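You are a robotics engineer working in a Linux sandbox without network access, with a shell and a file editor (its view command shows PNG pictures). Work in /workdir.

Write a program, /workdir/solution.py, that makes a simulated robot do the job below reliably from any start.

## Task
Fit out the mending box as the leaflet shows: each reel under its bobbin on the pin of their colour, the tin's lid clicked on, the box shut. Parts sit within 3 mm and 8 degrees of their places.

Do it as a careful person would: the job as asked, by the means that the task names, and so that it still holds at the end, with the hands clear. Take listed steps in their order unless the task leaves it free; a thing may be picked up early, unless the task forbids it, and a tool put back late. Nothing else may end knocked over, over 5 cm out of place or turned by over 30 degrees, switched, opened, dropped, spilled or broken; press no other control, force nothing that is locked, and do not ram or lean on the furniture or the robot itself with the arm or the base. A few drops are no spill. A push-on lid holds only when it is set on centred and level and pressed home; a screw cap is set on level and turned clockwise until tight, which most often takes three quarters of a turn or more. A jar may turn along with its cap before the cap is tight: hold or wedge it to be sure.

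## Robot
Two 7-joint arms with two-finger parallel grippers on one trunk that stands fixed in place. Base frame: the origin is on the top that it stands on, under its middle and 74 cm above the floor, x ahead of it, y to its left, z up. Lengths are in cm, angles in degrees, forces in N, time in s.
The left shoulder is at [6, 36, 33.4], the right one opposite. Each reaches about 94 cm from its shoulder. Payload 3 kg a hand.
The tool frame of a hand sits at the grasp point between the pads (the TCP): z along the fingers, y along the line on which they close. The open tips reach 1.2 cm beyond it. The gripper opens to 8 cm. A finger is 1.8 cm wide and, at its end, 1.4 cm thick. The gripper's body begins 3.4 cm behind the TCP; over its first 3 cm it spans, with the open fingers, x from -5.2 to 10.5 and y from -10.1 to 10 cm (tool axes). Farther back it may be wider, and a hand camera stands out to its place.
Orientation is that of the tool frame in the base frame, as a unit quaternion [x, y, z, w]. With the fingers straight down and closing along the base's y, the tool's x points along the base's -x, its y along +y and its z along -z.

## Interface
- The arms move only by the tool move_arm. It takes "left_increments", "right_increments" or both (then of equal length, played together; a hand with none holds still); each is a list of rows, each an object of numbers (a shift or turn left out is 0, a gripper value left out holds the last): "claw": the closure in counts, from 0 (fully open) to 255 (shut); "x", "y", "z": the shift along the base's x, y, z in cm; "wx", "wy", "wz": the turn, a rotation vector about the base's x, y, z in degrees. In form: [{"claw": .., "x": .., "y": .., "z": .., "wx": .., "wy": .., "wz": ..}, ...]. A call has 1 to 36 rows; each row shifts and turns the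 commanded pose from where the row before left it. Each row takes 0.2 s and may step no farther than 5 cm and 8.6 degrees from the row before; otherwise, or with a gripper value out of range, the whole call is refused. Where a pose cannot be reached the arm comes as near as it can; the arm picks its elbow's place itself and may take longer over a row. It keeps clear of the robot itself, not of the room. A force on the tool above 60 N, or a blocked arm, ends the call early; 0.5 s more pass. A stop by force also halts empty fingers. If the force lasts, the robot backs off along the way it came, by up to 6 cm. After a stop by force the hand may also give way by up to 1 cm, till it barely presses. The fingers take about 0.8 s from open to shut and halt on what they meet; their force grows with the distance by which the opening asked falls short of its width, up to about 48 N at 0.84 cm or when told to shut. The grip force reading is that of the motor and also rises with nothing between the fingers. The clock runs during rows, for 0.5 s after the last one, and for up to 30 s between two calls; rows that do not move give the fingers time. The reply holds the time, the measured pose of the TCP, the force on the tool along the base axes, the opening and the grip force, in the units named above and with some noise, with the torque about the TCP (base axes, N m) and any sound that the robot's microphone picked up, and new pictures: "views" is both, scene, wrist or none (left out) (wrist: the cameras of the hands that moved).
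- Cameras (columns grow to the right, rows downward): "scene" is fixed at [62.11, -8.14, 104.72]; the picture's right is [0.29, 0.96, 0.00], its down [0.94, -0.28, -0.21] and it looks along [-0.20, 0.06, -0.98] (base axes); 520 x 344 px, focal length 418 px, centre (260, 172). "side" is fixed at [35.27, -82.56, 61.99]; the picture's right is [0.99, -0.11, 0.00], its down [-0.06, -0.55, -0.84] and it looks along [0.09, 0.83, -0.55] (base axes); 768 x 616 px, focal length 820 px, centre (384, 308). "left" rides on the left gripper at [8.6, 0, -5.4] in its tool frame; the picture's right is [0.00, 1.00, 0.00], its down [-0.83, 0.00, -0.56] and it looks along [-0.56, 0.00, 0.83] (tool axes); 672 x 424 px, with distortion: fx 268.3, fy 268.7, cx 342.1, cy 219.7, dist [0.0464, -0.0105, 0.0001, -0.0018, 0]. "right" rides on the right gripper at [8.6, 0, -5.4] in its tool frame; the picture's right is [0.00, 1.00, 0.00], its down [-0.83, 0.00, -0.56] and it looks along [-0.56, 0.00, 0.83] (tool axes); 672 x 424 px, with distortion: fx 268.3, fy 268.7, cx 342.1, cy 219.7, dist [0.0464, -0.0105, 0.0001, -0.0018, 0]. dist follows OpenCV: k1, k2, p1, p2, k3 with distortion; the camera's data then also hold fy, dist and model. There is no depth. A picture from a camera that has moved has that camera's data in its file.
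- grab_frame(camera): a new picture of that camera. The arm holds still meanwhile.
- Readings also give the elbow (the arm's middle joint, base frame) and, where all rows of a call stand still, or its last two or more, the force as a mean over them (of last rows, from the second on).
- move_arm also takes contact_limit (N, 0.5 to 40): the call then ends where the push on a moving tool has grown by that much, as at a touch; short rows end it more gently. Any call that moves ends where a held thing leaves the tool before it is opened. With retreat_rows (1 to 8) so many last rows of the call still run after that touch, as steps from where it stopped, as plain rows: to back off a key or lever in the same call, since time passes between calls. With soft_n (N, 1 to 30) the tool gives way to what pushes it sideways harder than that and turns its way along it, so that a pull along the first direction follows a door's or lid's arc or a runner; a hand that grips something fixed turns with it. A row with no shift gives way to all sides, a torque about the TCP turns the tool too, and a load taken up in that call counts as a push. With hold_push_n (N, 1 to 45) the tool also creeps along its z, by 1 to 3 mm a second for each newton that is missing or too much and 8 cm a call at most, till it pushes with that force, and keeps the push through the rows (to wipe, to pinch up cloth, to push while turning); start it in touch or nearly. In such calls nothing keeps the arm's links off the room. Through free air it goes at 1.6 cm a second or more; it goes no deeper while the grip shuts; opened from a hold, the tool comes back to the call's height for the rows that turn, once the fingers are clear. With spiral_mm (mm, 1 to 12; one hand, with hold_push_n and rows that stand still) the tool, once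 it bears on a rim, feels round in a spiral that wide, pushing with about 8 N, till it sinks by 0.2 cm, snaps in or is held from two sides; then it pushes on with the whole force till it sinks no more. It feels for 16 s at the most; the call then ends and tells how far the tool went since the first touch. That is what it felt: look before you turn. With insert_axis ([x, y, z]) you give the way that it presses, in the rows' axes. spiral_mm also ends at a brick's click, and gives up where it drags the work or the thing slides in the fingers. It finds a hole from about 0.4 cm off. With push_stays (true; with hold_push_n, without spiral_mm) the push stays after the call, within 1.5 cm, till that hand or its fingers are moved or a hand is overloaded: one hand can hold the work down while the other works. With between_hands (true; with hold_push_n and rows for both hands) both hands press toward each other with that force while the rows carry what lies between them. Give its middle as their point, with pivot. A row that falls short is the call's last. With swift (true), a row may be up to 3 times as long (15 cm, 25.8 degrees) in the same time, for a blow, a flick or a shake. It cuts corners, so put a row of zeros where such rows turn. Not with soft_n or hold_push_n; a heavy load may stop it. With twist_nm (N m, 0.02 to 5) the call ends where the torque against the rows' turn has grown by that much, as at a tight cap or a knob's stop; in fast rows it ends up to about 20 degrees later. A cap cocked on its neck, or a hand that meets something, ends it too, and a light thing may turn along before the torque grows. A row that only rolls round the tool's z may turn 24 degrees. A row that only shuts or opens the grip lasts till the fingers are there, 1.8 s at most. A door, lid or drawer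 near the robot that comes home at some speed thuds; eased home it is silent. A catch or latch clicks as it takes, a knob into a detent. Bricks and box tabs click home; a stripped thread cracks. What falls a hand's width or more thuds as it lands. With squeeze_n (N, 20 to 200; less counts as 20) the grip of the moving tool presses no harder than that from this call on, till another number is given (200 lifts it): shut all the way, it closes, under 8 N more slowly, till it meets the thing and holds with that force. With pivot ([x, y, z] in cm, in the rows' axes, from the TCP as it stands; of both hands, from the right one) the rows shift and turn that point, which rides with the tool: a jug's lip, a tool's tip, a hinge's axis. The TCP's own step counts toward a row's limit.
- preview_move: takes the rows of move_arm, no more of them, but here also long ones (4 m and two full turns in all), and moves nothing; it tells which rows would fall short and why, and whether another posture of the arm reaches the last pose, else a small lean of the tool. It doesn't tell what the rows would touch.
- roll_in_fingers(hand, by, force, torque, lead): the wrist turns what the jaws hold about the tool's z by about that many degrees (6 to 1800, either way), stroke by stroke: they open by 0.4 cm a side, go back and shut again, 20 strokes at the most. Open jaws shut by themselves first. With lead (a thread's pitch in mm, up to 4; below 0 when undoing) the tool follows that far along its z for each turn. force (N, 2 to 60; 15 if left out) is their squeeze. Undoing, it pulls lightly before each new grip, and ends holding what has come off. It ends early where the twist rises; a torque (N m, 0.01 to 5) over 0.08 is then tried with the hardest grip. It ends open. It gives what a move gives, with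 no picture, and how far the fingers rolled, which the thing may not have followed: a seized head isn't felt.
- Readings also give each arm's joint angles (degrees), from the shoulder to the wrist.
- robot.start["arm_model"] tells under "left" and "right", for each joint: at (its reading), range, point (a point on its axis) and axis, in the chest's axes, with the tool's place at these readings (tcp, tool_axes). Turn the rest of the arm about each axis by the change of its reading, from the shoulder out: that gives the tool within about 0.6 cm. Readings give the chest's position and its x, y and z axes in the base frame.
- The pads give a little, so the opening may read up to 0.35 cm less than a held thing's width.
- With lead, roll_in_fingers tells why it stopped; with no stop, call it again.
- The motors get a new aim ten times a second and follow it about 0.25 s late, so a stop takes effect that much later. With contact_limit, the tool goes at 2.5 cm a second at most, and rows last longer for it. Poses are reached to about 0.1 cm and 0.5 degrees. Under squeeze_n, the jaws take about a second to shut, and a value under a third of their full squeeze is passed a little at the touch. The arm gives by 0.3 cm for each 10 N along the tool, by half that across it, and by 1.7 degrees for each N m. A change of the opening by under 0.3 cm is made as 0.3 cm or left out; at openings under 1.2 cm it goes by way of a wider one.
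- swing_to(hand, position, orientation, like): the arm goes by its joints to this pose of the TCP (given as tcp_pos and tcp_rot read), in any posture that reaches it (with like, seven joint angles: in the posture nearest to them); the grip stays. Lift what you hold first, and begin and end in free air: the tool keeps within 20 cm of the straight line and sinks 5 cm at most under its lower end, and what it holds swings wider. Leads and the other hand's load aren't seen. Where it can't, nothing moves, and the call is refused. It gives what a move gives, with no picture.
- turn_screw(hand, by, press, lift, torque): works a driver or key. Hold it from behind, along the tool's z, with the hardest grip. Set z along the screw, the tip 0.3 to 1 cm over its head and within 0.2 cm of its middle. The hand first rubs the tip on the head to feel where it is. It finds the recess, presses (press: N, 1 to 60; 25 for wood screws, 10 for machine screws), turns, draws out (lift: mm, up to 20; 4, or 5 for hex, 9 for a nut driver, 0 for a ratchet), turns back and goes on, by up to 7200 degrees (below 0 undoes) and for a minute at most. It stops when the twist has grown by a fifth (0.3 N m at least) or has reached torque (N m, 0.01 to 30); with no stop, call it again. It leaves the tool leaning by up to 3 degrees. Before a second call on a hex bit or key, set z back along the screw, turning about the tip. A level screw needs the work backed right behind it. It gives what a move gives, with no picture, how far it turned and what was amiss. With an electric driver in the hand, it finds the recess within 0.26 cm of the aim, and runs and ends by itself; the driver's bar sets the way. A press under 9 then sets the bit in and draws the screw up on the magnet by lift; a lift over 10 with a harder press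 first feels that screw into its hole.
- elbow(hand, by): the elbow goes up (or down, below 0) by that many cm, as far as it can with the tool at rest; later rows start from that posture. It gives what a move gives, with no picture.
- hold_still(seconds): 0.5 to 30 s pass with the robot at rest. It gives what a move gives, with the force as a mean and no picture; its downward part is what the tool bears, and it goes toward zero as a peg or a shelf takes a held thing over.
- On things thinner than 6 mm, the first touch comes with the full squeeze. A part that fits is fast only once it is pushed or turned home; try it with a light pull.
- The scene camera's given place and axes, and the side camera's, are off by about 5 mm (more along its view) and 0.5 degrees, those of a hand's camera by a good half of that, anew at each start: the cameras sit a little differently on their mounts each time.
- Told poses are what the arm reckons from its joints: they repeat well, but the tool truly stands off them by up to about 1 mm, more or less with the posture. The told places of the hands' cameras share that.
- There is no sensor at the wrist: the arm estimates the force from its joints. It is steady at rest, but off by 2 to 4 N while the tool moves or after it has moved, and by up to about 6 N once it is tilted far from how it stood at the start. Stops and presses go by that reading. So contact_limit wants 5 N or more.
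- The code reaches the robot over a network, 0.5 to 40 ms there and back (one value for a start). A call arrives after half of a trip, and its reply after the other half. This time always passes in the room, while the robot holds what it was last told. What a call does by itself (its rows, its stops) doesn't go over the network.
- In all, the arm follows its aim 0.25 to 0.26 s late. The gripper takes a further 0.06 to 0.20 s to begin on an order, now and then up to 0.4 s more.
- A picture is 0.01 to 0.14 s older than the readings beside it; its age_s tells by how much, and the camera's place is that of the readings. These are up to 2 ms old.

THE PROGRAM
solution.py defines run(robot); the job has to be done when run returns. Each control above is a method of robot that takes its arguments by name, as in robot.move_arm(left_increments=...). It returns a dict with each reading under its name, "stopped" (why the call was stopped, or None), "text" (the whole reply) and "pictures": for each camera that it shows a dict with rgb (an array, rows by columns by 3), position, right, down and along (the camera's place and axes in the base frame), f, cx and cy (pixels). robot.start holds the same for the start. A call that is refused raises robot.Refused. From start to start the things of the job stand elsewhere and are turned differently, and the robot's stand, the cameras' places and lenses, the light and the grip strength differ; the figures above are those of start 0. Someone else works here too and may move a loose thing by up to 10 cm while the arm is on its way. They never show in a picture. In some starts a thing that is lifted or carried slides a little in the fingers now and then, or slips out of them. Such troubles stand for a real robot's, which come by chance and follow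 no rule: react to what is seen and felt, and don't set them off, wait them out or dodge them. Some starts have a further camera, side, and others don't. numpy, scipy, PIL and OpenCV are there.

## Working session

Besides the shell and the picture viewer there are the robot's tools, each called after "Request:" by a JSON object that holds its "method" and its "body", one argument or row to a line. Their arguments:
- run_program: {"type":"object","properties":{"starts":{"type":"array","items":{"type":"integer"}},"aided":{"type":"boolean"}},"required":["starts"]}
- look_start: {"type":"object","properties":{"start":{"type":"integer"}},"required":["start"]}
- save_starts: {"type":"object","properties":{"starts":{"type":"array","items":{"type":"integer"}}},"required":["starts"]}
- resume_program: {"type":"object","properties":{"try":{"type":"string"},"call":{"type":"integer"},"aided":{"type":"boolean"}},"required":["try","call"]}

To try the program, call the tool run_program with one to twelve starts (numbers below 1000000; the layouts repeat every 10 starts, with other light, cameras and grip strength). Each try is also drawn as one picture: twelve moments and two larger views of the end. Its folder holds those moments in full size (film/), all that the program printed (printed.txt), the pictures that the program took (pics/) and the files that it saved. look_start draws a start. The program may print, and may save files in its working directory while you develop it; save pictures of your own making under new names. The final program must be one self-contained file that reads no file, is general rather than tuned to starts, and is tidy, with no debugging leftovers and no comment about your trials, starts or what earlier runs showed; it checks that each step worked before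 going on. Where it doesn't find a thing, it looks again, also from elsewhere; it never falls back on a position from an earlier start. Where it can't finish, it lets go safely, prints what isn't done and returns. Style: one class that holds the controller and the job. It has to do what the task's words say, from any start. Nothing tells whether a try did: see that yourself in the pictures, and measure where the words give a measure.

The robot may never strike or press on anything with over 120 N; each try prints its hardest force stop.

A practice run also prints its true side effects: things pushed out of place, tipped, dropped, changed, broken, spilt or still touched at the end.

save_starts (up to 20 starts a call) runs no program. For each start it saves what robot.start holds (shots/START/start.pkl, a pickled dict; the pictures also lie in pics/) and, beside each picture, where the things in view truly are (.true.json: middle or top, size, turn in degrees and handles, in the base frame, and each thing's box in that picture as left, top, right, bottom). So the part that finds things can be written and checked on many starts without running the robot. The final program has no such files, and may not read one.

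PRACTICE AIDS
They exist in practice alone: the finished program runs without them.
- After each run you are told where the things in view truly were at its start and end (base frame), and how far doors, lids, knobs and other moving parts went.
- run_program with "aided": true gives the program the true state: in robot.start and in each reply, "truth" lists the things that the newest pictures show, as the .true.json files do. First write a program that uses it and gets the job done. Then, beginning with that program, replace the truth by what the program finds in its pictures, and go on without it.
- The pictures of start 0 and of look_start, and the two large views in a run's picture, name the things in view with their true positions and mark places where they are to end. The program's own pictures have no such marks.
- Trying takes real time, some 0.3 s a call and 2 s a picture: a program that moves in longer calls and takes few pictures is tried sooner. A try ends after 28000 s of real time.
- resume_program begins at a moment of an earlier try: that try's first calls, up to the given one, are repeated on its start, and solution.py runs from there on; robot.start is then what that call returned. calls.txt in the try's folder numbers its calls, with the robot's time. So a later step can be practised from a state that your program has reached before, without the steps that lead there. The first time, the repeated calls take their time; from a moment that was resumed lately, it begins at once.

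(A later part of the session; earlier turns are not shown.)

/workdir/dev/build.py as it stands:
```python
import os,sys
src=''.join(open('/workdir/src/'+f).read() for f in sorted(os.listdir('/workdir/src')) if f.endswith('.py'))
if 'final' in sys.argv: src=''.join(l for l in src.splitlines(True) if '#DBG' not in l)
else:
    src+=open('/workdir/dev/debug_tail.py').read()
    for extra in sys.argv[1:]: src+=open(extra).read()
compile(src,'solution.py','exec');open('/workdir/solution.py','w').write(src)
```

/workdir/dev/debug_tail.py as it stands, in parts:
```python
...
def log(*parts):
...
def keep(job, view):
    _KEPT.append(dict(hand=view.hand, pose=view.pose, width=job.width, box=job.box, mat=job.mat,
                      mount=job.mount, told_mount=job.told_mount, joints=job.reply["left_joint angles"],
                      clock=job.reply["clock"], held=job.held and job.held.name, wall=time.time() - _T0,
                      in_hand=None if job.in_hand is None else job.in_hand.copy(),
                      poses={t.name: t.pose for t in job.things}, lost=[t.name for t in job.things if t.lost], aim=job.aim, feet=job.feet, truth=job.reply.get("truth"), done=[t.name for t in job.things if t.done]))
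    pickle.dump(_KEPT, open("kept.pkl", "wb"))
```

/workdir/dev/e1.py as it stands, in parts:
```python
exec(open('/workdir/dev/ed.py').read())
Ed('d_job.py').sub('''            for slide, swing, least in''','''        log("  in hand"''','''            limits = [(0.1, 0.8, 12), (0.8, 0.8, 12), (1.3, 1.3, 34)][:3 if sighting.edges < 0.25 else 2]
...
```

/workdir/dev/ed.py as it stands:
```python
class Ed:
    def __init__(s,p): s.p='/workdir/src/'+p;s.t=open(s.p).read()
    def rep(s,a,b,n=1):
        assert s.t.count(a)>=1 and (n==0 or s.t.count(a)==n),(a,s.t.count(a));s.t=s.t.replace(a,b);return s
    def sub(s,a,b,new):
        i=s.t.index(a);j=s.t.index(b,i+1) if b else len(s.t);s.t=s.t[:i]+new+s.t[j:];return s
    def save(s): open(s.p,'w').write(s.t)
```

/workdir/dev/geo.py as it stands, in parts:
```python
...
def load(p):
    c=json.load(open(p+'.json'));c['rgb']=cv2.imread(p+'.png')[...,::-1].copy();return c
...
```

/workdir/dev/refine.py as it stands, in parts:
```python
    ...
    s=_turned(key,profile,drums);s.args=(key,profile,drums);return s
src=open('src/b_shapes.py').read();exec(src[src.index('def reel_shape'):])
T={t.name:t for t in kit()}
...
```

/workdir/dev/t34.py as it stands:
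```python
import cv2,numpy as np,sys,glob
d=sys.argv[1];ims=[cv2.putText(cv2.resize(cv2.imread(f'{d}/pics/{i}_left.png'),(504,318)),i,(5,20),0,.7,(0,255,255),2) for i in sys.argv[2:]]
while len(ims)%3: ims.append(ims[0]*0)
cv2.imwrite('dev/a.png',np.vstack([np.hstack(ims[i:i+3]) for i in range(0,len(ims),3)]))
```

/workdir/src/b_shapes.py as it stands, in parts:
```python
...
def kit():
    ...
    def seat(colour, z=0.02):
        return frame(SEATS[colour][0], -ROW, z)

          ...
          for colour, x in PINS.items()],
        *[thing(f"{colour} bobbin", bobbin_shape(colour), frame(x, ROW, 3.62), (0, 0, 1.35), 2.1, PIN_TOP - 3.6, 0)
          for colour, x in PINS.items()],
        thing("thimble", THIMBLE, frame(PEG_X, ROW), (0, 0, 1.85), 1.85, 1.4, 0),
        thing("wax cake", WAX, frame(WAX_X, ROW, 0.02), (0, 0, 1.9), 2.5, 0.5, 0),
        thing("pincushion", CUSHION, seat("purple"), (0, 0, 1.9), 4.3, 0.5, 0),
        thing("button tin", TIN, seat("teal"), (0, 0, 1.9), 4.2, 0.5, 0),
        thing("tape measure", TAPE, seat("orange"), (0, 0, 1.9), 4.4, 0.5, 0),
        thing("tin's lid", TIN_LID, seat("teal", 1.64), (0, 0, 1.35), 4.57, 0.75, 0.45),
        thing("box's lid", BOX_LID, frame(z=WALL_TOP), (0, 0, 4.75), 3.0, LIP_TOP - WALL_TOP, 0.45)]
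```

```bash
cd /workdir && cat > solution.py <<'E'
def run(robot):
    def show(tag, r):
        print(tag, r["left_tcp_pos"], r["left_gripper_width"], r.get("heard"), r["stopped"])
    show("open", robot.move_arm(left_increments=[{"claw": 88}, {"z": 0.0}, {"z": 0.0}]))
    show("down", robot.move_arm(left_increments=[{"z": -0.36}] * 10, contact_limit=10))
    show("grip", robot.move_arm(left_increments=[{"claw": 255}, {"z": 0.0}, {"z": 0.0}], squeeze_n=25))
    show("lift", robot.move_arm(left_increments=[{"z": 0.5}] * 4))
E
```

```text
(no output)
```

Request:
{"method": "resume_program", "body": {
  "try": "022_start62",
  "call": 326
}}

```text
start 62: the program ran to its end; ended at 526 s after 4 calls; force stops 0; side effects: mb tin lid is still touched; picture: runs/024_start62/film.png
truly, at the start (base frame, cm): long divider middle [47.0, -6.0, 2.3], turned 38.0 degrees; short divider middle [44.7, -14.8, 2.3], turned 38.0 degrees; short divider middle [59.2, -3.4, 2.3], turned 38.0 degrees; red cotton reel middle [57.9, 27.5, 2.6], turned 38.0 degrees; red wound bobbin middle [57.1, 19.3, 1.4], turned 38.0 degrees; yellow cotton reel middle [48.9, 20.4, 2.6], turned 38.0 degrees; yellow wound bobbin middle [66.1, 26.4, 1.4], turned 38.0 degrees; green cotton reel middle [62.3, 31.1, 2.6], turned 38.0 degrees; green wound bobbin middle [52.7, 15.7, 1.4], turned 38.0 degrees; blue cotton reel middle [53.4, 24.0, 2.6], turned 38.0 degrees; blue wound bobbin middle [61.6, 22.8, 1.4], turned 38.0 degrees; pincushion middle [69.6, 20.2, 2.5], turned 38.0 degrees; round tape measure middle [57.8, 10.9, 1.7], turned 38.0 degrees; thread wax cake middle [74.2, 14.3, 1.7], turned 38.0 degrees; button tin middle [63.7, 15.5, 1.9], turned 38.0 degrees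; thimble middle [64.4, 6.6, 1.9], turned 38.0 degrees
truly, at the end (base frame, cm): long divider middle [39.0, 4.1, 2.8], turned 38.0 degrees; short divider middle [42.1, 6.6, 2.8], turned 128.0 degrees; short divider middle [35.9, 1.7, 2.8], turned 128.0 degrees; red cotton reel middle [28.9, 1.0, 3.1], turned -33.0 degrees; red wound bobbin middle [28.8, 1.0, 5.5], turned -35.0 degrees; yellow cotton reel middle [31.7, 3.2, 3.1], turned 94.0 degrees; yellow wound bobbin middle [31.7, 3.3, 5.5], turned -40.0 degrees; green cotton reel middle [41.6, 11.0, 3.1], turned 130.0 degrees; green wound bobbin middle [41.6, 11.0, 5.5], turned -31.0 degrees; blue cotton reel middle [44.4, 13.2, 3.1], turned 94.0 degrees; blue wound bobbin middle [44.4, 13.2, 5.5], turned -33.0 degrees; pincushion middle [35.1, -4.0, 3.0], turned 89.0 degrees; round tape measure middle [47.8, 6.1, 2.2], turned -82.0 degrees; thread wax cake middle [38.0, 8.1, 2.2], turned -41.0 degrees; button tin middle [41.5, 1.1, 4.3], turned -92.0 degrees; thimble middle [35.3, 6.0, 2.4], turned -14.0 degrees
open [41.48, 0.99, 8.12] 5.23 None None
down [41.57, 0.95, 4.62] 5.23 None None
grip [41.53, 0.94, 4.63] 4.37 None None
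lift [41.51, 1.0, 6.54] 4.37 None None
```

```bash
cd /workdir && cat > dev/e.py <<'E'
exec(open('/workdir/dev/ed.py').read())
Ed('b_shapes.py').rep('seat("teal", 1.64), (0, 0, 1.35), 4.57, 0.75, 0.45)','seat("teal", 1.72), (0, 0, 1.35), 4.57, 0.7, 0.4)').save()
E
python3 dev/e.py; python3 dev/build.py final; awk 'length>120' solution.py; grep -c "DBG\|log(\|keep(\|open(" solution.py; wc -l solution.py; cp solution.py old/final_candidate4.py; python3 -c "import solution; print(solution.run)"
```

```text
0
1844 solution.py
<function run at 0x7fbdb8e2bd80>
```

Request:
{"method": "run_program", "body": {
  "starts": [68,69,70,71,72,73,74,75,76,77,78,79]
}}

```text
start 68: the program ran to its end; ended at 566 s after 356 calls; force stops 0; side effects: none; picture: runs/025_start68/film.png
truly, at the start (base frame, cm): long divider middle [52.4, -1.8, 2.1], turned 43.0 degrees; short divider middle [50.9, -10.7, 2.1], turned 43.0 degrees; short divider middle [64.3, 1.9, 2.1], turned 43.0 degrees; red cotton reel middle [60.3, 32.6, 2.4], turned 43.0 degrees; red wound bobbin middle [60.3, 24.3, 1.2], turned 43.0 degrees; yellow cotton reel middle [52.0, 24.8, 2.4], turned 43.0 degrees; yellow wound bobbin middle [68.5, 32.2, 1.2], turned 43.0 degrees; green cotton reel middle [64.4, 36.5, 2.4], turned 43.0 degrees; green wound bobbin middle [56.1, 20.4, 1.2], turned 43.0 degrees; blue cotton reel middle [56.1, 28.7, 2.4], turned 43.0 degrees; blue wound bobbin middle [64.4, 28.3, 1.2], turned 43.0 degrees; pincushion middle [72.6, 26.3, 2.3], turned 43.0 degrees; round tape measure middle [61.7, 16.0, 1.5], turned 43.0 degrees; thread wax cake middle [77.7, 20.9, 1.5], turned 43.0 degrees; button tin middle [67.1, 21.2, 1.7], turned 43.0 degrees; thimble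 middle [68.7, 12.3, 1.7], turned 43.0 degrees
truly, at the end (base frame, cm): long divider middle [43.4, 7.9, 2.6], turned 43.0 degrees; short divider middle [40.5, 5.2, 2.6], turned 133.0 degrees; short divider middle [46.3, 10.7, 2.6], turned 133.0 degrees; red cotton reel middle [33.6, 3.9, 2.9], turned -18.0 degrees; red wound bobbin middle [33.6, 3.9, 5.3], turned -31.0 degrees; yellow cotton reel middle [36.2, 6.4, 2.9], turned 99.0 degrees; yellow wound bobbin middle [36.2, 6.4, 5.3], turned -25.0 degrees; green cotton reel middle [45.4, 15.0, 2.9], turned -45.0 degrees; green wound bobbin middle [45.4, 15.0, 5.3], turned -16.0 degrees; blue cotton reel middle [47.9, 17.5, 2.9], turned -81.0 degrees; blue wound bobbin middle [48.0, 17.5, 5.3], turned -31.0 degrees; pincushion middle [40.2, -0.4, 2.8], turned 94.0 degrees; round tape measure middle [51.9, 10.7, 2.0], turned -78.0 degrees; thread wax cake middle [42.0, 11.8, 2.0], turned -36.0 degrees; button tin middle [46.1, 5.2, 2.2], turned 93.0 degrees; thimble middle [39.5, 9.4, 2.2], turned -9.0 degrees

start 69: the program ran to its end; ended at 570 s after 368 calls; force stops 0; side effects: none; picture: runs/025_start69/film.png
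truly, at the start (base frame, cm): long divider middle [49.3, -5.3, 1.5], turned 41.0 degrees; short divider middle [47.4, -14.2, 1.5], turned 41.0 degrees; short divider middle [61.4, -2.2, 1.5], turned 41.0 degrees; red cotton reel middle [59.0, 28.6, 1.8], turned 41.0 degrees; red wound bobbin middle [58.6, 20.4, 0.6], turned 41.0 degrees; yellow cotton reel middle [50.3, 21.2, 1.8], turned 41.0 degrees; yellow wound bobbin middle [67.2, 27.8, 0.6], turned 41.0 degrees; green cotton reel middle [63.3, 32.3, 1.8], turned 41.0 degrees; green wound bobbin middle [54.2, 16.7, 0.6], turned 41.0 degrees; blue cotton reel middle [54.7, 24.9, 1.8], turned 41.0 degrees; blue wound bobbin middle [62.9, 24.1, 0.6], turned 41.0 degrees; pincushion middle [70.9, 21.7, 1.7], turned 41.0 degrees; round tape measure middle [59.5, 12.0, 0.9], turned 41.0 degrees; thread wax cake middle [75.8, 16.0, 0.9], turned 41.0 degrees; button tin middle [65.2, 16.9, 1.1], turned 41.0 degrees; thimble middle [66.3, 7.9, 1.1], turned 41.0 degrees
truly, at the end (base frame, cm): long divider middle [40.5, 4.8, 2.0], turned 40.0 degrees; short divider middle [43.6, 7.4, 2.0], turned 130.0 degrees; short divider middle [37.5, 2.2, 2.0], turned 130.0 degrees; red cotton reel middle [30.6, 1.4, 2.3], turned -6.0 degrees; red wound bobbin middle [30.5, 1.4, 4.7], turned -13.0 degrees; yellow cotton reel middle [33.3, 3.7, 2.3], turned 90.0 degrees; yellow wound bobbin middle [33.3, 3.7, 4.7], turned 5.0 degrees; green cotton reel middle [43.0, 11.8, 2.3], turned -43.0 degrees; green wound bobbin middle [43.0, 11.7, 4.7], turned -13.0 degrees; blue cotton reel middle [45.6, 14.1, 2.3], turned 66.0 degrees; blue wound bobbin middle [45.6, 14.1, 4.7], turned -60.0 degrees; pincushion middle [37.1, -3.5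, 2.6], turned 128.0 degrees; round tape measure middle [49.2, 7.0, 1.4], turned -34.0 degrees; thread wax cake middle [39.4, 8.8, 1.4], turned -1.0 degrees; button tin middle [43.2, 0.2, 2.1], turned 38.0 degrees; thimble middle [36.7, 6.6, 1.6], turned -32.0 degrees

start 70: the program ran to its end; ended at 593 s after 388 calls; force stops 0; side effects: none; picture: runs/025_start70/film.png
truly, at the start (base frame, cm): long divider middle [43.1, -8.0, 2.4], turned 39.0 degrees; short divider middle [41.0, -16.9, 2.4], turned 39.0 degrees; short divider middle [55.3, -5.3, 2.4], turned 39.0 degrees; red cotton reel middle [53.7, 25.6, 2.7], turned 39.0 degrees; red wound bobbin middle [53.0, 17.4, 1.5], turned 39.0 degrees; yellow cotton reel middle [44.8, 18.4, 2.7], turned 39.0 degrees; yellow wound bobbin middle [61.9, 24.5, 1.5], turned 39.0 degrees; green cotton reel middle [58.1, 29.2, 2.7], turned 39.0 degrees; green wound bobbin middle [48.6, 13.8, 1.5], turned 39.0 degrees; blue cotton reel middle [49.3, 22.0, 2.7], turned 39.0 degrees; blue wound bobbin middle [57.5, 21.0, 1.5], turned 39.0 degrees; pincushion middle [65.4, 18.4, 2.6], turned 39.0 degrees; round tape measure middle [53.8, 9.0, 1.8], turned 39.0 degrees; thread wax cake middle [70.2, 12.6, 1.8], turned 39.0 degrees; button tin middle [59.6, 13.7, 2.0], turned 39.0 degrees; thimble middle [60.5, 4.7, 2.0], turned 39.0 degrees
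truly, at the end (base frame, cm): long divider middle [34.9, 2.5, 2.9], turned 39.0 degrees; short divider middle [38.0, 5.0, 2.9], turned 129.0 degrees; short divider middle [31.7, 0.0, 2.9], turned 129.0 degrees; red cotton reel middle [24.8, -0.8, 3.2], turned -32.0 degrees; red wound bobbin middle [24.8, -0.8, 5.6], turned -28.0 degrees; yellow cotton reel middle [27.5, 1.5, 3.2], turned 94.0 degrees; yellow wound bobbin middle [27.6, 1.5, 5.6], turned -21.0 degrees; green cotton reel middle [37.4, 9.5, 3.2], turned -148.0 degrees; green wound bobbin middle [37.4, 9.4, 5.6], turned -20.0 degrees; blue cotton reel middle [40.1, 11.7, 3.2], turned 94.0 degrees; blue wound bobbin middle [40.1, 11.7, 5.6], turned -31.0 degrees; pincushion middle [31.0, -5.6, 3.1], turned 89.0 degrees; round tape measure middle [43.5, 4.6, 2.3], turned 22.0 degrees; thread wax cake middle [33.8, 6.6, 2.3], turned -39.0 degrees; button tin middle [37.3, -0.4, 2.5], turned 97.0 degrees; thimble middle [31.0, 4.4, 2.5], turned -14.0 degrees
green reel: it slipped out of the fingers

start 71: the program ran to its end; ended at 549 s after 355 calls; force stops 0; side effects: none; picture: runs/025_start71/film.png
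truly, at the start (base frame, cm): long divider middle [44.9, -5.7, 2.1], turned 40.0 degrees; short divider middle [42.9, -14.6, 2.1], turned 40.0 degrees; short divider middle [57.1, -2.8, 2.1], turned 40.0 degrees; red cotton reel middle [55.0, 28.1, 2.4], turned 40.0 degrees; red wound bobbin middle [54.5, 19.8, 1.2], turned 40.0 degrees; yellow cotton reel middle [46.3, 20.8, 2.4], turned 40.0 degrees; yellow wound bobbin middle [63.2, 27.1, 1.2], turned 40.0 degrees; green cotton reel middle [59.4, 31.7, 2.4], turned 40.0 degrees; green wound bobbin middle [50.1, 16.2, 1.2], turned 40.0 degrees; blue cotton reel middle [50.7, 24.4, 2.4], turned 40.0 degrees; blue wound bobbin middle [58.9, 23.5, 1.2], turned 40.0 degrees; pincushion middle [66.9, 21.0, 2.3], turned 40.0 degrees; round tape measure middle [55.4, 11.4, 1.5], turned 40.0 degrees; thread wax cake middle [71.7, 15.3, 1.5], turned 40.0 degrees; button tin middle [61.1, 16.2, 1.7], turned 40.0 degrees; thimble middle [62.1, 7.3, 1.7], turned 40.0 degrees
truly, at the end (base frame, cm): long divider middle [36.6, 4.7, 2.6], turned 40.0 degrees; short divider middle [39.7, 7.3, 2.6], turned 130.0 degrees; short divider middle [33.5, 2.2, 2.6], turned 130.0 degrees; red cotton reel middle [26.6, 1.3, 2.9], turned -32.0 degrees; red wound bobbin middle [26.6, 1.3, 5.3], turned -36.0 degrees; yellow cotton reel middle [29.3, 3.6, 2.9], turned 55.0 degrees; yellow wound bobbin middle [29.3, 3.6, 5.3], turned -35.0 degrees; green cotton reel middle [38.9, 11.8, 2.9], turned -50.0 degrees; green wound bobbin middle [38.9, 11.7, 5.3], turned 19.0 degrees; blue cotton reel middle [41.7, 14.1, 2.9], turned 94.0 degrees; blue wound bobbin middle [41.7, 14.0, 5.3], turned -31.0 degrees; pincushion middle [32.9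, -3.4, 2.8], turned 89.0 degrees; round tape measure middle [45.2, 7.0, 2.0], turned -82.0 degrees; thread wax cake middle [35.4, 8.8, 2.0], turned -40.0 degrees; button tin middle [39.1, 1.8, 2.2], turned 18.0 degrees; thimble middle [32.7, 6.5, 2.2], turned -14.0 degrees

start 72: the program ran to its end; ended at 553 s after 358 calls; force stops 0; side effects: none; picture: runs/025_start72/film.png
truly, at the start (base frame, cm): long divider middle [47.0, -6.0, 2.3], turned 38.0 degrees; short divider middle [44.7, -14.8, 2.3], turned 38.0 degrees; short divider middle [59.2, -3.4, 2.3], turned 38.0 degrees; red cotton reel middle [57.9, 27.5, 2.6], turned 38.0 degrees; red wound bobbin middle [57.1, 19.3, 1.4], turned 38.0 degrees; yellow cotton reel middle [48.9, 20.4, 2.6], turned 38.0 degrees; yellow wound bobbin middle [66.1, 26.4, 1.4], turned 38.0 degrees; green cotton reel middle [62.3, 31.1, 2.6], turned 38.0 degrees; green wound bobbin middle [52.7, 15.7, 1.4], turned 38.0 degrees; blue cotton reel middle [53.4, 24.0, 2.6], turned 38.0 degrees; blue wound bobbin middle [61.6, 22.8, 1.4], turned 38.0 degrees; pincushion middle [69.6, 20.2, 2.5], turned 38.0 degrees; round tape measure middle [57.8, 10.9, 1.7], turned 38.0 degrees; thread wax cake middle [74.2, 14.3, 1.7], turned 38.0 degrees; button tin middle [63.7, 15.5, 1.9], turned 38.0 degrees; thimble middle [64.4, 6.6, 1.9], turned 38.0 degrees
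truly, at the end (base frame, cm): long divider middle [38.9, 4.3, 2.8], turned 38.0 degrees; short divider middle [42.0, 6.8, 2.8], turned 128.0 degrees; short divider middle [35.8, 1.8, 2.8], turned 128.0 degrees; red cotton reel middle [28.7, 1.2, 3.1], turned -33.0 degrees; red wound bobbin middle [28.7, 1.2, 5.5], turned -36.0 degrees; yellow cotton reel middle [31.6, 3.5, 3.1], turned 93.0 degrees; yellow wound bobbin middle [31.6, 3.4, 5.5], turned -36.0 degrees; green cotton reel middle [41.5, 11.3, 3.1], turned -51.0 degrees; green wound bobbin middle [41.5, 11.3, 5.5], turned -26.0 degrees; blue cotton reel middle [44.3, 13.5, 3.1], turned -87.0 degrees; blue wound bobbin middle [44.3, 13.5, 5.5], turned -32.0 degrees; pincushion middle [34.9, -3.7, 3.0], turned 88.0 degrees; round tape measure middle [47.7, 6.3, 2.2], turned 12.0 degrees; thread wax cake middle [37.8, 8.5, 2.2], turned -41.0 degrees; button tin middle [41.3, 1.4, 2.4], turned 97.0 degrees; thimble middle [35.2, 6.2, 2.4], turned -14.0 degrees

start 73: the program ran to its end; ended at 557 s after 361 calls; force stops 0; side effects: none; picture: runs/025_start73/film.png
truly, at the start (base frame, cm): long divider middle [46.4, -4.1, 2.0], turned 42.0 degrees; short divider middle [44.7, -13.0, 2.0], turned 42.0 degrees; short divider middle [58.4, -0.8, 2.0], turned 42.0 degrees; red cotton reel middle [55.4, 30.0, 2.3], turned 42.0 degrees; red wound bobbin middle [55.1, 21.8, 1.1], turned 42.0 degrees; yellow cotton reel middle [46.9, 22.5, 2.3], turned 42.0 degrees; yellow wound bobbin middle [63.7, 29.3, 1.1], turned 42.0 degrees; green cotton reel middle [59.7, 33.8, 2.3], turned 42.0 degrees; green wound bobbin middle [50.9, 18.0, 1.1], turned 42.0 degrees; blue cotton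 reel middle [51.2, 26.2, 2.3], turned 42.0 degrees; blue wound bobbin middle [59.4, 25.5, 1.1], turned 42.0 degrees; pincushion middle [67.5, 23.4, 2.3], turned 42.0 degrees; round tape measure middle [56.3, 13.4, 1.4], turned 42.0 degrees; thread wax cake middle [72.5, 17.8, 1.4], turned 42.0 degrees; button tin middle [61.9, 18.4, 1.7], turned 42.0 degrees; thimble middle [63.1, 9.5, 1.6], turned 42.0 degrees
truly, at the end (base frame, cm): long divider middle [37.9, 5.9, 2.5], turned 42.0 degrees; short divider middle [41.0, 8.6, 2.5], turned 131.0 degrees; short divider middle [35.0, 3.3, 2.5], turned 132.0 degrees; red cotton reel middle [28.0, 2.2, 2.8], turned -18.0 degrees; red wound bobbin middle [28.0, 2.2, 5.2], turned -31.0 degrees; yellow cotton reel middle [30.7, 4.7, 2.8], turned 99.0 degrees; yellow wound bobbin middle [30.8, 4.6, 5.2], turned -30.0 degrees; green cotton reel middle [40.2, 13.0, 2.8], turned -50.0 degrees; green wound bobbin middle [40.2, 12.9, 5.2], turned 23.0 degrees; blue cotton reel middle [42.9, 15.4, 2.8], turned 94.0 degrees; blue wound bobbin middle [42.9, 15.3, 5.2], turned -31.0 degrees; pincushion middle [34.4, -2.3, 2.8], turned -86.0 degrees; round tape measure middle [46.6, 8.3, 1.9], turned 17.0 degrees; thread wax cake middle [36.7, 9.9, 1.9], turned -40.0 degrees; button tin middle [40.5, 3.1, 2.2], turned -78.0 degrees; thimble middle [34.0, 7.5, 2.1], turned -14.0 degrees

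start 74: the program ran to its end; ended at 565 s after 358 calls; force stops 0; side effects: none; picture: runs/025_start74/film.png
truly, at the start (base frame, cm): long divider middle [51.6, 0.1, 1.6], turned 42.0 degrees; short divider middle [49.9, -8.8, 1.6], turned 42.0 degrees; short divider middle [63.7, 3.5, 1.6], turned 42.0 degrees; red cotton reel middle [60.6, 34.3, 1.9], turned 42.0 degrees; red wound bobbin middle [60.3, 26.0, 0.7], turned 42.0 degrees; yellow cotton reel middle [52.1, 26.7, 1.9], turned 42.0 degrees; yellow wound bobbin middle [68.9, 33.6, 0.7], turned 42.0 degrees; green cotton reel middle [64.9, 38.1, 1.9], turned 42.0 degrees; green wound bobbin middle [56.1, 22.2, 0.7], turned 42.0 degrees; blue cotton reel middle [56.3, 30.5, 1.9], turned 42.0 degrees; blue wound bobbin middle [64.6, 29.8, 0.7], turned 42.0 degrees; pincushion middle [72.7, 27.6, 1.8], turned 42.0 degrees; round tape measure middle [61.5, 17.6, 1.0], turned 42.0 degrees; thread wax cake middle [77.7, 22.0, 1.0], turned 42.0 degrees; button tin middle [67.1, 22.6, 1.2], turned 42.0 degrees; thimble middle [68.3, 13.7, 1.2], turned 42.0 degrees
truly, at the end (base frame, cm): long divider middle [43.1, 10.1, 2.1], turned 42.0 degrees; short divider middle [46.1, 12.8, 2.1], turned 132.0 degrees; short divider middle [40.2, 7.5, 2.1], turned 132.0 degrees; red cotton reel middle [33.2, 6.4, 2.4], turned -18.0 degrees; red wound bobbin middle [33.2, 6.5, 4.8], turned -31.0 degrees; yellow cotton reel middle [35.9, 8.8, 2.4], turned 94.0 degrees; yellow wound bobbin middle [35.9, 8.9, 4.8], turned -30.0 degrees; green cotton reel middle [45.3, 17.2, 2.4], turned -59.0 degrees; green wound bobbin middle [45.2, 17.2, 4.8], turned 19.0 degrees; blue cotton reel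 middle [48.0, 19.6, 2.4], turned -86.0 degrees; blue wound bobbin middle [47.9, 19.6, 4.8], turned -40.0 degrees; pincushion middle [39.6, 1.9, 2.3], turned -1.0 degrees; round tape measure middle [51.8, 12.6, 1.5], turned -77.0 degrees; thread wax cake middle [41.9, 14.1, 1.5], turned -41.0 degrees; button tin middle [45.7, 7.3, 1.7], turned 8.0 degrees; thimble middle [39.2, 11.8, 1.7], turned -14.0 degrees

start 75: the program ran to its end; ended at 558 s after 355 calls; force stops 0; side effects: none; picture: runs/025_start75/film.png
truly, at the start (base frame, cm): long divider middle [51.1, -3.2, 1.5], turned 42.0 degrees; short divider middle [49.5, -12.1, 1.5], turned 42.0 degrees; short divider middle [63.1, 0.4, 1.5], turned 42.0 degrees; red cotton reel middle [59.6, 31.1, 1.8], turned 42.0 degrees; red wound bobbin middle [59.5, 22.8, 0.6], turned 42.0 degrees; yellow cotton reel middle [51.2, 23.4, 1.8], turned 42.0 degrees; yellow wound bobbin middle [67.9, 30.5, 0.6], turned 42.0 degrees; green cotton reel middle [63.8, 34.9, 1.8], turned 42.0 degrees; green wound bobbin middle [55.3, 19.0, 0.6], turned 42.0 degrees; blue cotton reel middle [55.4, 27.2, 1.8], turned 42.0 degrees; blue wound bobbin middle [63.7, 26.7, 0.6], turned 42.0 degrees; pincushion middle [71.8, 24.6, 1.8], turned 42.0 degrees; round tape measure middle [60.7, 14.5, 0.9], turned 42.0 degrees; thread wax cake middle [76.8, 19.1, 0.9], turned 42.0 degrees; button tin middle [66.2, 19.5, 1.2], turned 42.0 degrees; thimble middle [67.6, 10.6, 1.1], turned 42.0 degrees
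truly, at the end (base frame, cm): long divider middle [42.6, 6.5, 2.0], turned 43.0 degrees; short divider middle [45.5, 9.3, 2.0], turned 133.0 degrees; short divider middle [39.7, 3.8, 2.0], turned 133.0 degrees; red cotton reel middle [32.8, 2.6, 2.3], turned -28.0 degrees; red wound bobbin middle [32.7, 2.6, 4.7], turned -31.0 degrees; yellow cotton reel middle [35.3, 5.1, 2.3], turned 99.0 degrees; yellow wound bobbin middle [35.3, 5.1, 4.7], turned -30.0 degrees; green cotton reel middle [44.6, 13.7, 2.3], turned -45.0 degrees; green wound bobbin middle [44.5, 13.7, 4.7], turned 39.0 degrees; blue cotton reel middle [47.2, 16.1, 2.3], turned -18.0 degrees; blue wound bobbin middle [47.2, 16.1, 4.7], turned -31.0 degrees; pincushion middle [39.3, -1.8, 2.3], turned 94.0 degrees; round tape measure middle [51.2, 9.2, 1.4], turned -78.0 degrees; thread wax cake middle [41.2, 10.6, 1.4], turned -41.0 degrees; button tin middle [45.2, 3.8, 1.7], turned 8.0 degrees; thimble middle [38.6, 8.1, 1.6], turned -14.0 degrees

start 76: the program ran to its end; ended at 554 s after 353 calls; force stops 0; side effects: none; picture: runs/025_start76/film.png
truly, at the start (base frame, cm): long divider middle [51.0, -2.9, 1.8], turned 42.0 degrees; short divider middle [49.3, -11.8, 1.8], turned 42.0 degrees; short divider middle [63.0, 0.5, 1.8], turned 42.0 degrees; red cotton reel middle [59.8, 31.3, 2.1], turned 42.0 degrees; red wound bobbin middle [59.6, 23.0, 0.9], turned 42.0 degrees; yellow cotton reel middle [51.4, 23.7, 2.1], turned 42.0 degrees; yellow wound bobbin middle [68.1, 30.6, 0.9], turned 42.0 degrees; green cotton reel middle [64.1, 35.1, 2.1], turned 42.0 degrees; green wound bobbin middle [55.4, 19.2, 0.9], turned 42.0 degrees; blue cotton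 reel middle [55.6, 27.5, 2.1], turned 42.0 degrees; blue wound bobbin middle [63.9, 26.8, 0.9], turned 42.0 degrees; pincushion middle [71.9, 24.7, 2.1], turned 42.0 degrees; round tape measure middle [60.8, 14.7, 1.2], turned 42.0 degrees; thread wax cake middle [77.0, 19.1, 1.2], turned 42.0 degrees; button tin middle [66.4, 19.7, 1.5], turned 42.0 degrees; thimble middle [67.7, 10.8, 1.4], turned 42.0 degrees
truly, at the end (base frame, cm): long divider middle [42.3, 7.4, 2.3], turned 43.0 degrees; short divider middle [45.3, 10.2, 2.3], turned 133.0 degrees; short divider middle [39.4, 4.7, 2.3], turned 133.0 degrees; red cotton reel middle [32.6, 3.5, 2.6], turned -32.0 degrees; red wound bobbin middle [32.5, 3.4, 5.0], turned -30.0 degrees; yellow cotton reel middle [35.2, 5.9, 2.6], turned 94.0 degrees; yellow wound bobbin middle [35.1, 6.0, 5.0], turned -31.0 degrees; green cotton reel middle [44.2, 14.6, 2.6], turned -51.0 degrees; green wound bobbin middle [44.2, 14.6, 5.0], turned 38.0 degrees; blue cotton reel middle [46.9, 17.1, 2.6], turned 87.0 degrees; blue wound bobbin middle [46.9, 17.1, 5.0], turned -37.0 degrees; pincushion middle [39.1, -0.9, 2.6], turned -170.0 degrees; round tape measure middle [50.9, 10.1, 1.7], turned -81.0 degrees; thread wax cake middle [41.0, 11.4, 1.7], turned -39.0 degrees; button tin middle [45.0, 4.6, 2.0], turned 10.0 degrees; thimble middle [38.4, 9.0, 1.9], turned -15.0 degrees

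start 77: the program ran to its end; ended at 571 s after 358 calls; force stops 0; side effects: none; picture: runs/025_start77/film.png
truly, at the start (base frame, cm): long divider middle [45.3, -6.4, 2.0], turned 40.0 degrees; short divider middle [43.3, -15.2, 2.0], turned 40.0 degrees; short divider middle [57.5, -3.5, 2.0], turned 40.0 degrees; red cotton reel middle [55.5, 27.4, 2.3], turned 40.0 degrees; red wound bobbin middle [54.9, 19.2, 1.1], turned 40.0 degrees; yellow cotton reel middle [46.7, 20.1, 2.3], turned 40.0 degrees; yellow wound bobbin middle [63.7, 26.4, 1.1], turned 40.0 degrees; green cotton reel middle [59.9, 31.1, 2.3], turned 40.0 degrees; green wound bobbin middle [50.6, 15.5, 1.1], turned 40.0 degrees; blue cotton reel middle [51.1, 23.8, 2.3], turned 40.0 degrees; blue wound bobbin middle [59.3, 22.8, 1.1], turned 40.0 degrees; pincushion middle [67.3, 20.3, 2.3], turned 40.0 degrees; round tape measure middle [55.8, 10.8, 1.4], turned 40.0 degrees; thread wax cake middle [72.1, 14.6, 1.4], turned 40.0 degrees; button tin middle [61.6, 15.6, 1.7], turned 40.0 degrees; thimble middle [62.5, 6.6, 1.6], turned 40.0 degrees
truly, at the end (base frame, cm): long divider middle [37.2, 3.7, 2.5], turned 39.0 degrees; short divider middle [40.3, 6.3, 2.5], turned 129.0 degrees; short divider middle [34.1, 1.2, 2.5], turned 129.0 degrees; red cotton reel middle [27.1, 0.5, 2.8], turned -37.0 degrees; red wound bobbin middle [27.1, 0.4, 5.2], turned -28.0 degrees; yellow cotton reel middle [29.8, 2.8, 2.8], turned 94.0 degrees; yellow wound bobbin middle [29.9, 2.7, 5.2], turned -30.0 degrees; green cotton reel middle [39.6, 10.7, 2.8], turned -50.0 degrees; green wound bobbin middle [39.6, 10.7, 5.2], turned -30.0 degrees; blue cotton reel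 middle [42.4, 13.0, 2.8], turned 94.0 degrees; blue wound bobbin middle [42.4, 13.0, 5.2], turned -33.0 degrees; pincushion middle [33.4, -4.4, 2.8], turned 89.0 degrees; round tape measure middle [45.9, 5.9, 1.9], turned 98.0 degrees; thread wax cake middle [36.0, 7.8, 1.9], turned -41.0 degrees; button tin middle [39.6, 0.8, 2.2], turned -82.0 degrees; thimble middle [33.4, 5.6, 2.1], turned -13.0 degrees

start 78: the program ran to its end; ended at 553 s after 360 calls; force stops 0; side effects: none; picture: runs/025_start78/film.png
truly, at the start (base frame, cm): long divider middle [52.4, -1.8, 2.1], turned 43.0 degrees; short divider middle [50.9, -10.7, 2.1], turned 43.0 degrees; short divider middle [64.3, 1.9, 2.1], turned 43.0 degrees; red cotton reel middle [60.3, 32.6, 2.4], turned 43.0 degrees; red wound bobbin middle [60.3, 24.3, 1.2], turned 43.0 degrees; yellow cotton reel middle [52.0, 24.8, 2.4], turned 43.0 degrees; yellow wound bobbin middle [68.5, 32.2, 1.2], turned 43.0 degrees; green cotton reel middle [64.4, 36.5, 2.4], turned 43.0 degrees; green wound bobbin middle [56.1, 20.4, 1.2], turned 43.0 degrees; blue cotton reel middle [56.1, 28.7, 2.4], turned 43.0 degrees; blue wound bobbin middle [64.4, 28.2, 1.2], turned 43.0 degrees; pincushion middle [72.6, 26.3, 2.3], turned 43.0 degrees; round tape measure middle [61.7, 16.0, 1.5], turned 43.0 degrees; thread wax cake middle [77.7, 20.9, 1.5], turned 43.0 degrees; button tin middle [67.1, 21.2, 1.7], turned 43.0 degrees; thimble middle [68.7, 12.3, 1.7], turned 43.0 degrees
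truly, at the end (base frame, cm): long divider middle [43.6, 8.1, 2.6], turned 44.0 degrees; short divider middle [40.8, 5.4, 2.6], turned 134.0 degrees; short divider middle [46.5, 11.0, 2.6], turned 134.0 degrees; red cotton reel middle [33.8, 4.0, 2.9], turned -17.0 degrees; red wound bobbin middle [33.8, 4.1, 5.3], turned -30.0 degrees; yellow cotton reel middle [36.4, 6.5, 2.9], turned 100.0 degrees; yellow wound bobbin middle [36.5, 6.6, 5.3], turned -30.0 degrees; green cotton reel middle [45.5, 15.3, 2.9], turned -45.0 degrees; green wound bobbin middle [45.5, 15.3, 5.3], turned -15.0 degrees; blue cotton reel middle [48.0, 17.8, 2.9], turned 99.0 degrees; blue wound bobbin middle [48.1, 17.9, 5.3], turned -31.0 degrees; pincushion middle [40.5, -0.2, 2.8], turned 94.0 degrees; round tape measure middle [52.0, 11.0, 2.0], turned -77.0 degrees; thread wax cake middle [42.1, 12.1, 2.0], turned -35.0 degrees; button tin middle [46.3, 5.5, 2.2], turned -84.0 degrees; thimble middle [39.6, 9.6, 2.2], turned -9.0 degrees

start 79: the program ran to its end; ended at 557 s after 359 calls; force stops 0; side effects: none; picture: runs/025_start79/film.png
truly, at the start (base frame, cm): long divider middle [49.3, -5.3, 1.5], turned 41.0 degrees; short divider middle [47.4, -14.2, 1.5], turned 41.0 degrees; short divider middle [61.4, -2.2, 1.5], turned 41.0 degrees; red cotton reel middle [59.0, 28.6, 1.8], turned 41.0 degrees; red wound bobbin middle [58.6, 20.4, 0.6], turned 41.0 degrees; yellow cotton reel middle [50.3, 21.2, 1.8], turned 41.0 degrees; yellow wound bobbin middle [67.2, 27.8, 0.6], turned 41.0 degrees; green cotton reel middle [63.3, 32.3, 1.8], turned 41.0 degrees; green wound bobbin middle [54.2, 16.7, 0.6], turned 41.0 degrees; blue cotton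 reel middle [54.7, 24.9, 1.8], turned 41.0 degrees; blue wound bobbin middle [62.9, 24.1, 0.6], turned 41.0 degrees; pincushion middle [70.9, 21.7, 1.7], turned 41.0 degrees; round tape measure middle [59.5, 12.0, 0.9], turned 41.0 degrees; thread wax cake middle [75.8, 16.0, 0.9], turned 41.0 degrees; button tin middle [65.2, 16.9, 1.1], turned 41.0 degrees; thimble middle [66.3, 7.9, 1.1], turned 41.0 degrees
truly, at the end (base frame, cm): long divider middle [41.1, 4.5, 2.0], turned 41.0 degrees; short divider middle [44.2, 7.1, 2.0], turned 131.0 degrees; short divider middle [38.1, 1.9, 2.0], turned 131.0 degrees; red cotton reel middle [31.2, 1.0, 2.3], turned -23.0 degrees; red wound bobbin middle [31.2, 1.0, 4.7], turned -30.0 degrees; yellow cotton reel middle [33.9, 3.3, 2.3], turned 94.0 degrees; yellow wound bobbin middle [33.9, 3.3, 4.7], turned -24.0 degrees; green cotton reel middle [43.5, 11.5, 2.3], turned -50.0 degrees; green wound bobbin middle [43.5, 11.5, 4.7], turned -39.0 degrees; blue cotton reel middle [46.1, 13.9, 2.3], turned 86.0 degrees; blue wound bobbin middle [46.2, 13.8, 4.7], turned -30.0 degrees; pincushion middle [37.6, -3.8, 2.2], turned 89.0 degrees; round tape measure middle [49.8, 6.8, 1.4], turned 18.0 degrees; thread wax cake middle [39.9, 8.5, 1.4], turned -41.0 degrees; button tin middle [43.6, 1.5, 1.6], turned 9.0 degrees; thimble middle [37.3, 6.2, 1.6], turned -10.0 degrees
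```

View /workdir/runs/025_start69/film.png

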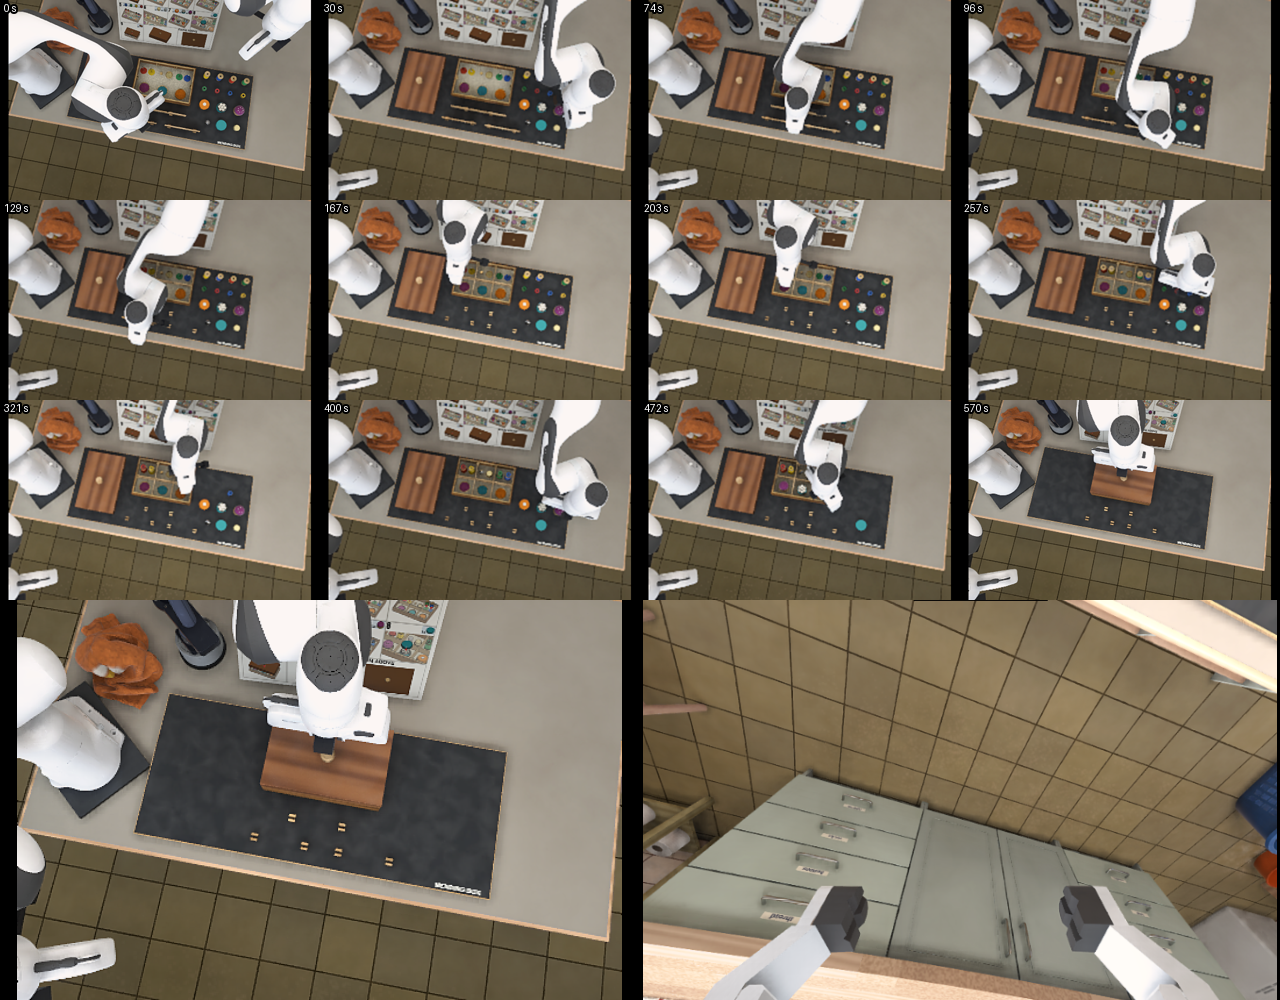

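```bash
cd /workdir && d=runs/025_start69; tail -62 $d/calls.txt | awk '{printf "%s:%s:%s  ",$1,$2,substr($4,1,4)}'; echo; ids=$(ls $d/pics/*_left.png | tail -12 | xargs -n1 basename | cut -c1-3 | tr '\n' ' '); echo $ids; python3 dev/t34.py $d $ids; for i in $ids; do python3 -c "
import json;c=json.load(open('$d/pics/${i}_left.json'));print('$i',c['position'])"; done
```

```text
307:474.8:grab  308:476.2:prev  309:478.7:move  310:478.7:grab  311:482.2:move  312:482.2:grab  313:484.2:move  314:484.2:grab  315:485.5:move  316:489.7:move  317:489.7:grab  318:492.1:move  319:492.1:grab  320:493.0:move  321:495.3:move  322:495.3:grab  323:496.6:move  324:497.9:move  325:498.9:move  326:501.8:move  327:503.5:move  328:506.0:move  329:508.4:move  330:509.6:move  331:509.6:grab  332:513.9:move  333:513.9:grab  334:517.1:move  335:517.1:grab  336:520.3:move  337:520.3:grab  338:523.5:move  339:523.5:grab  340:525.2:prev  341:530.7:move  342:530.7:grab  343:533.5:move  344:533.5:grab  345:535.0:move  346:535.0:grab  347:536.2:move  348:543.6:move  349:543.6:grab  350:546.9:move  351:546.9:grab  352:547.9:move  353:550.2:move  354:550.2:grab  355:551.6:move  356:553.0:move  357:553.0:grab  358:556.4:move  359:556.4:grab  360:557.6:move  361:558.3:move  362:559.0:move  363:561.6:move  364:561.6:grab  365:563.2:move  366:564.3:move  367:564.3:grab  368:569.7:move  
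374 376 380 382 384 387 389 392 396 398 403 406
374 [34.06, 10.53, 18.43]
376 [34.78, -1.68, 18.5]
380 [29.95, -11.17, 13.04]
382 [30.09, -11.12, 10.28]
384 [30.08, -11.02, 10.2]
387 [35.47, 10.64, 19.4]
389 [34.78, 11.22, 14.54]
392 [34.92, 11.28, 13.42]
396 [35.42, 10.31, 19.3]
398 [35.08, 11.23, 14.38]
403 [34.96, 11.1, 13.26]
406 [34.9, 11.15, 16.15]
```

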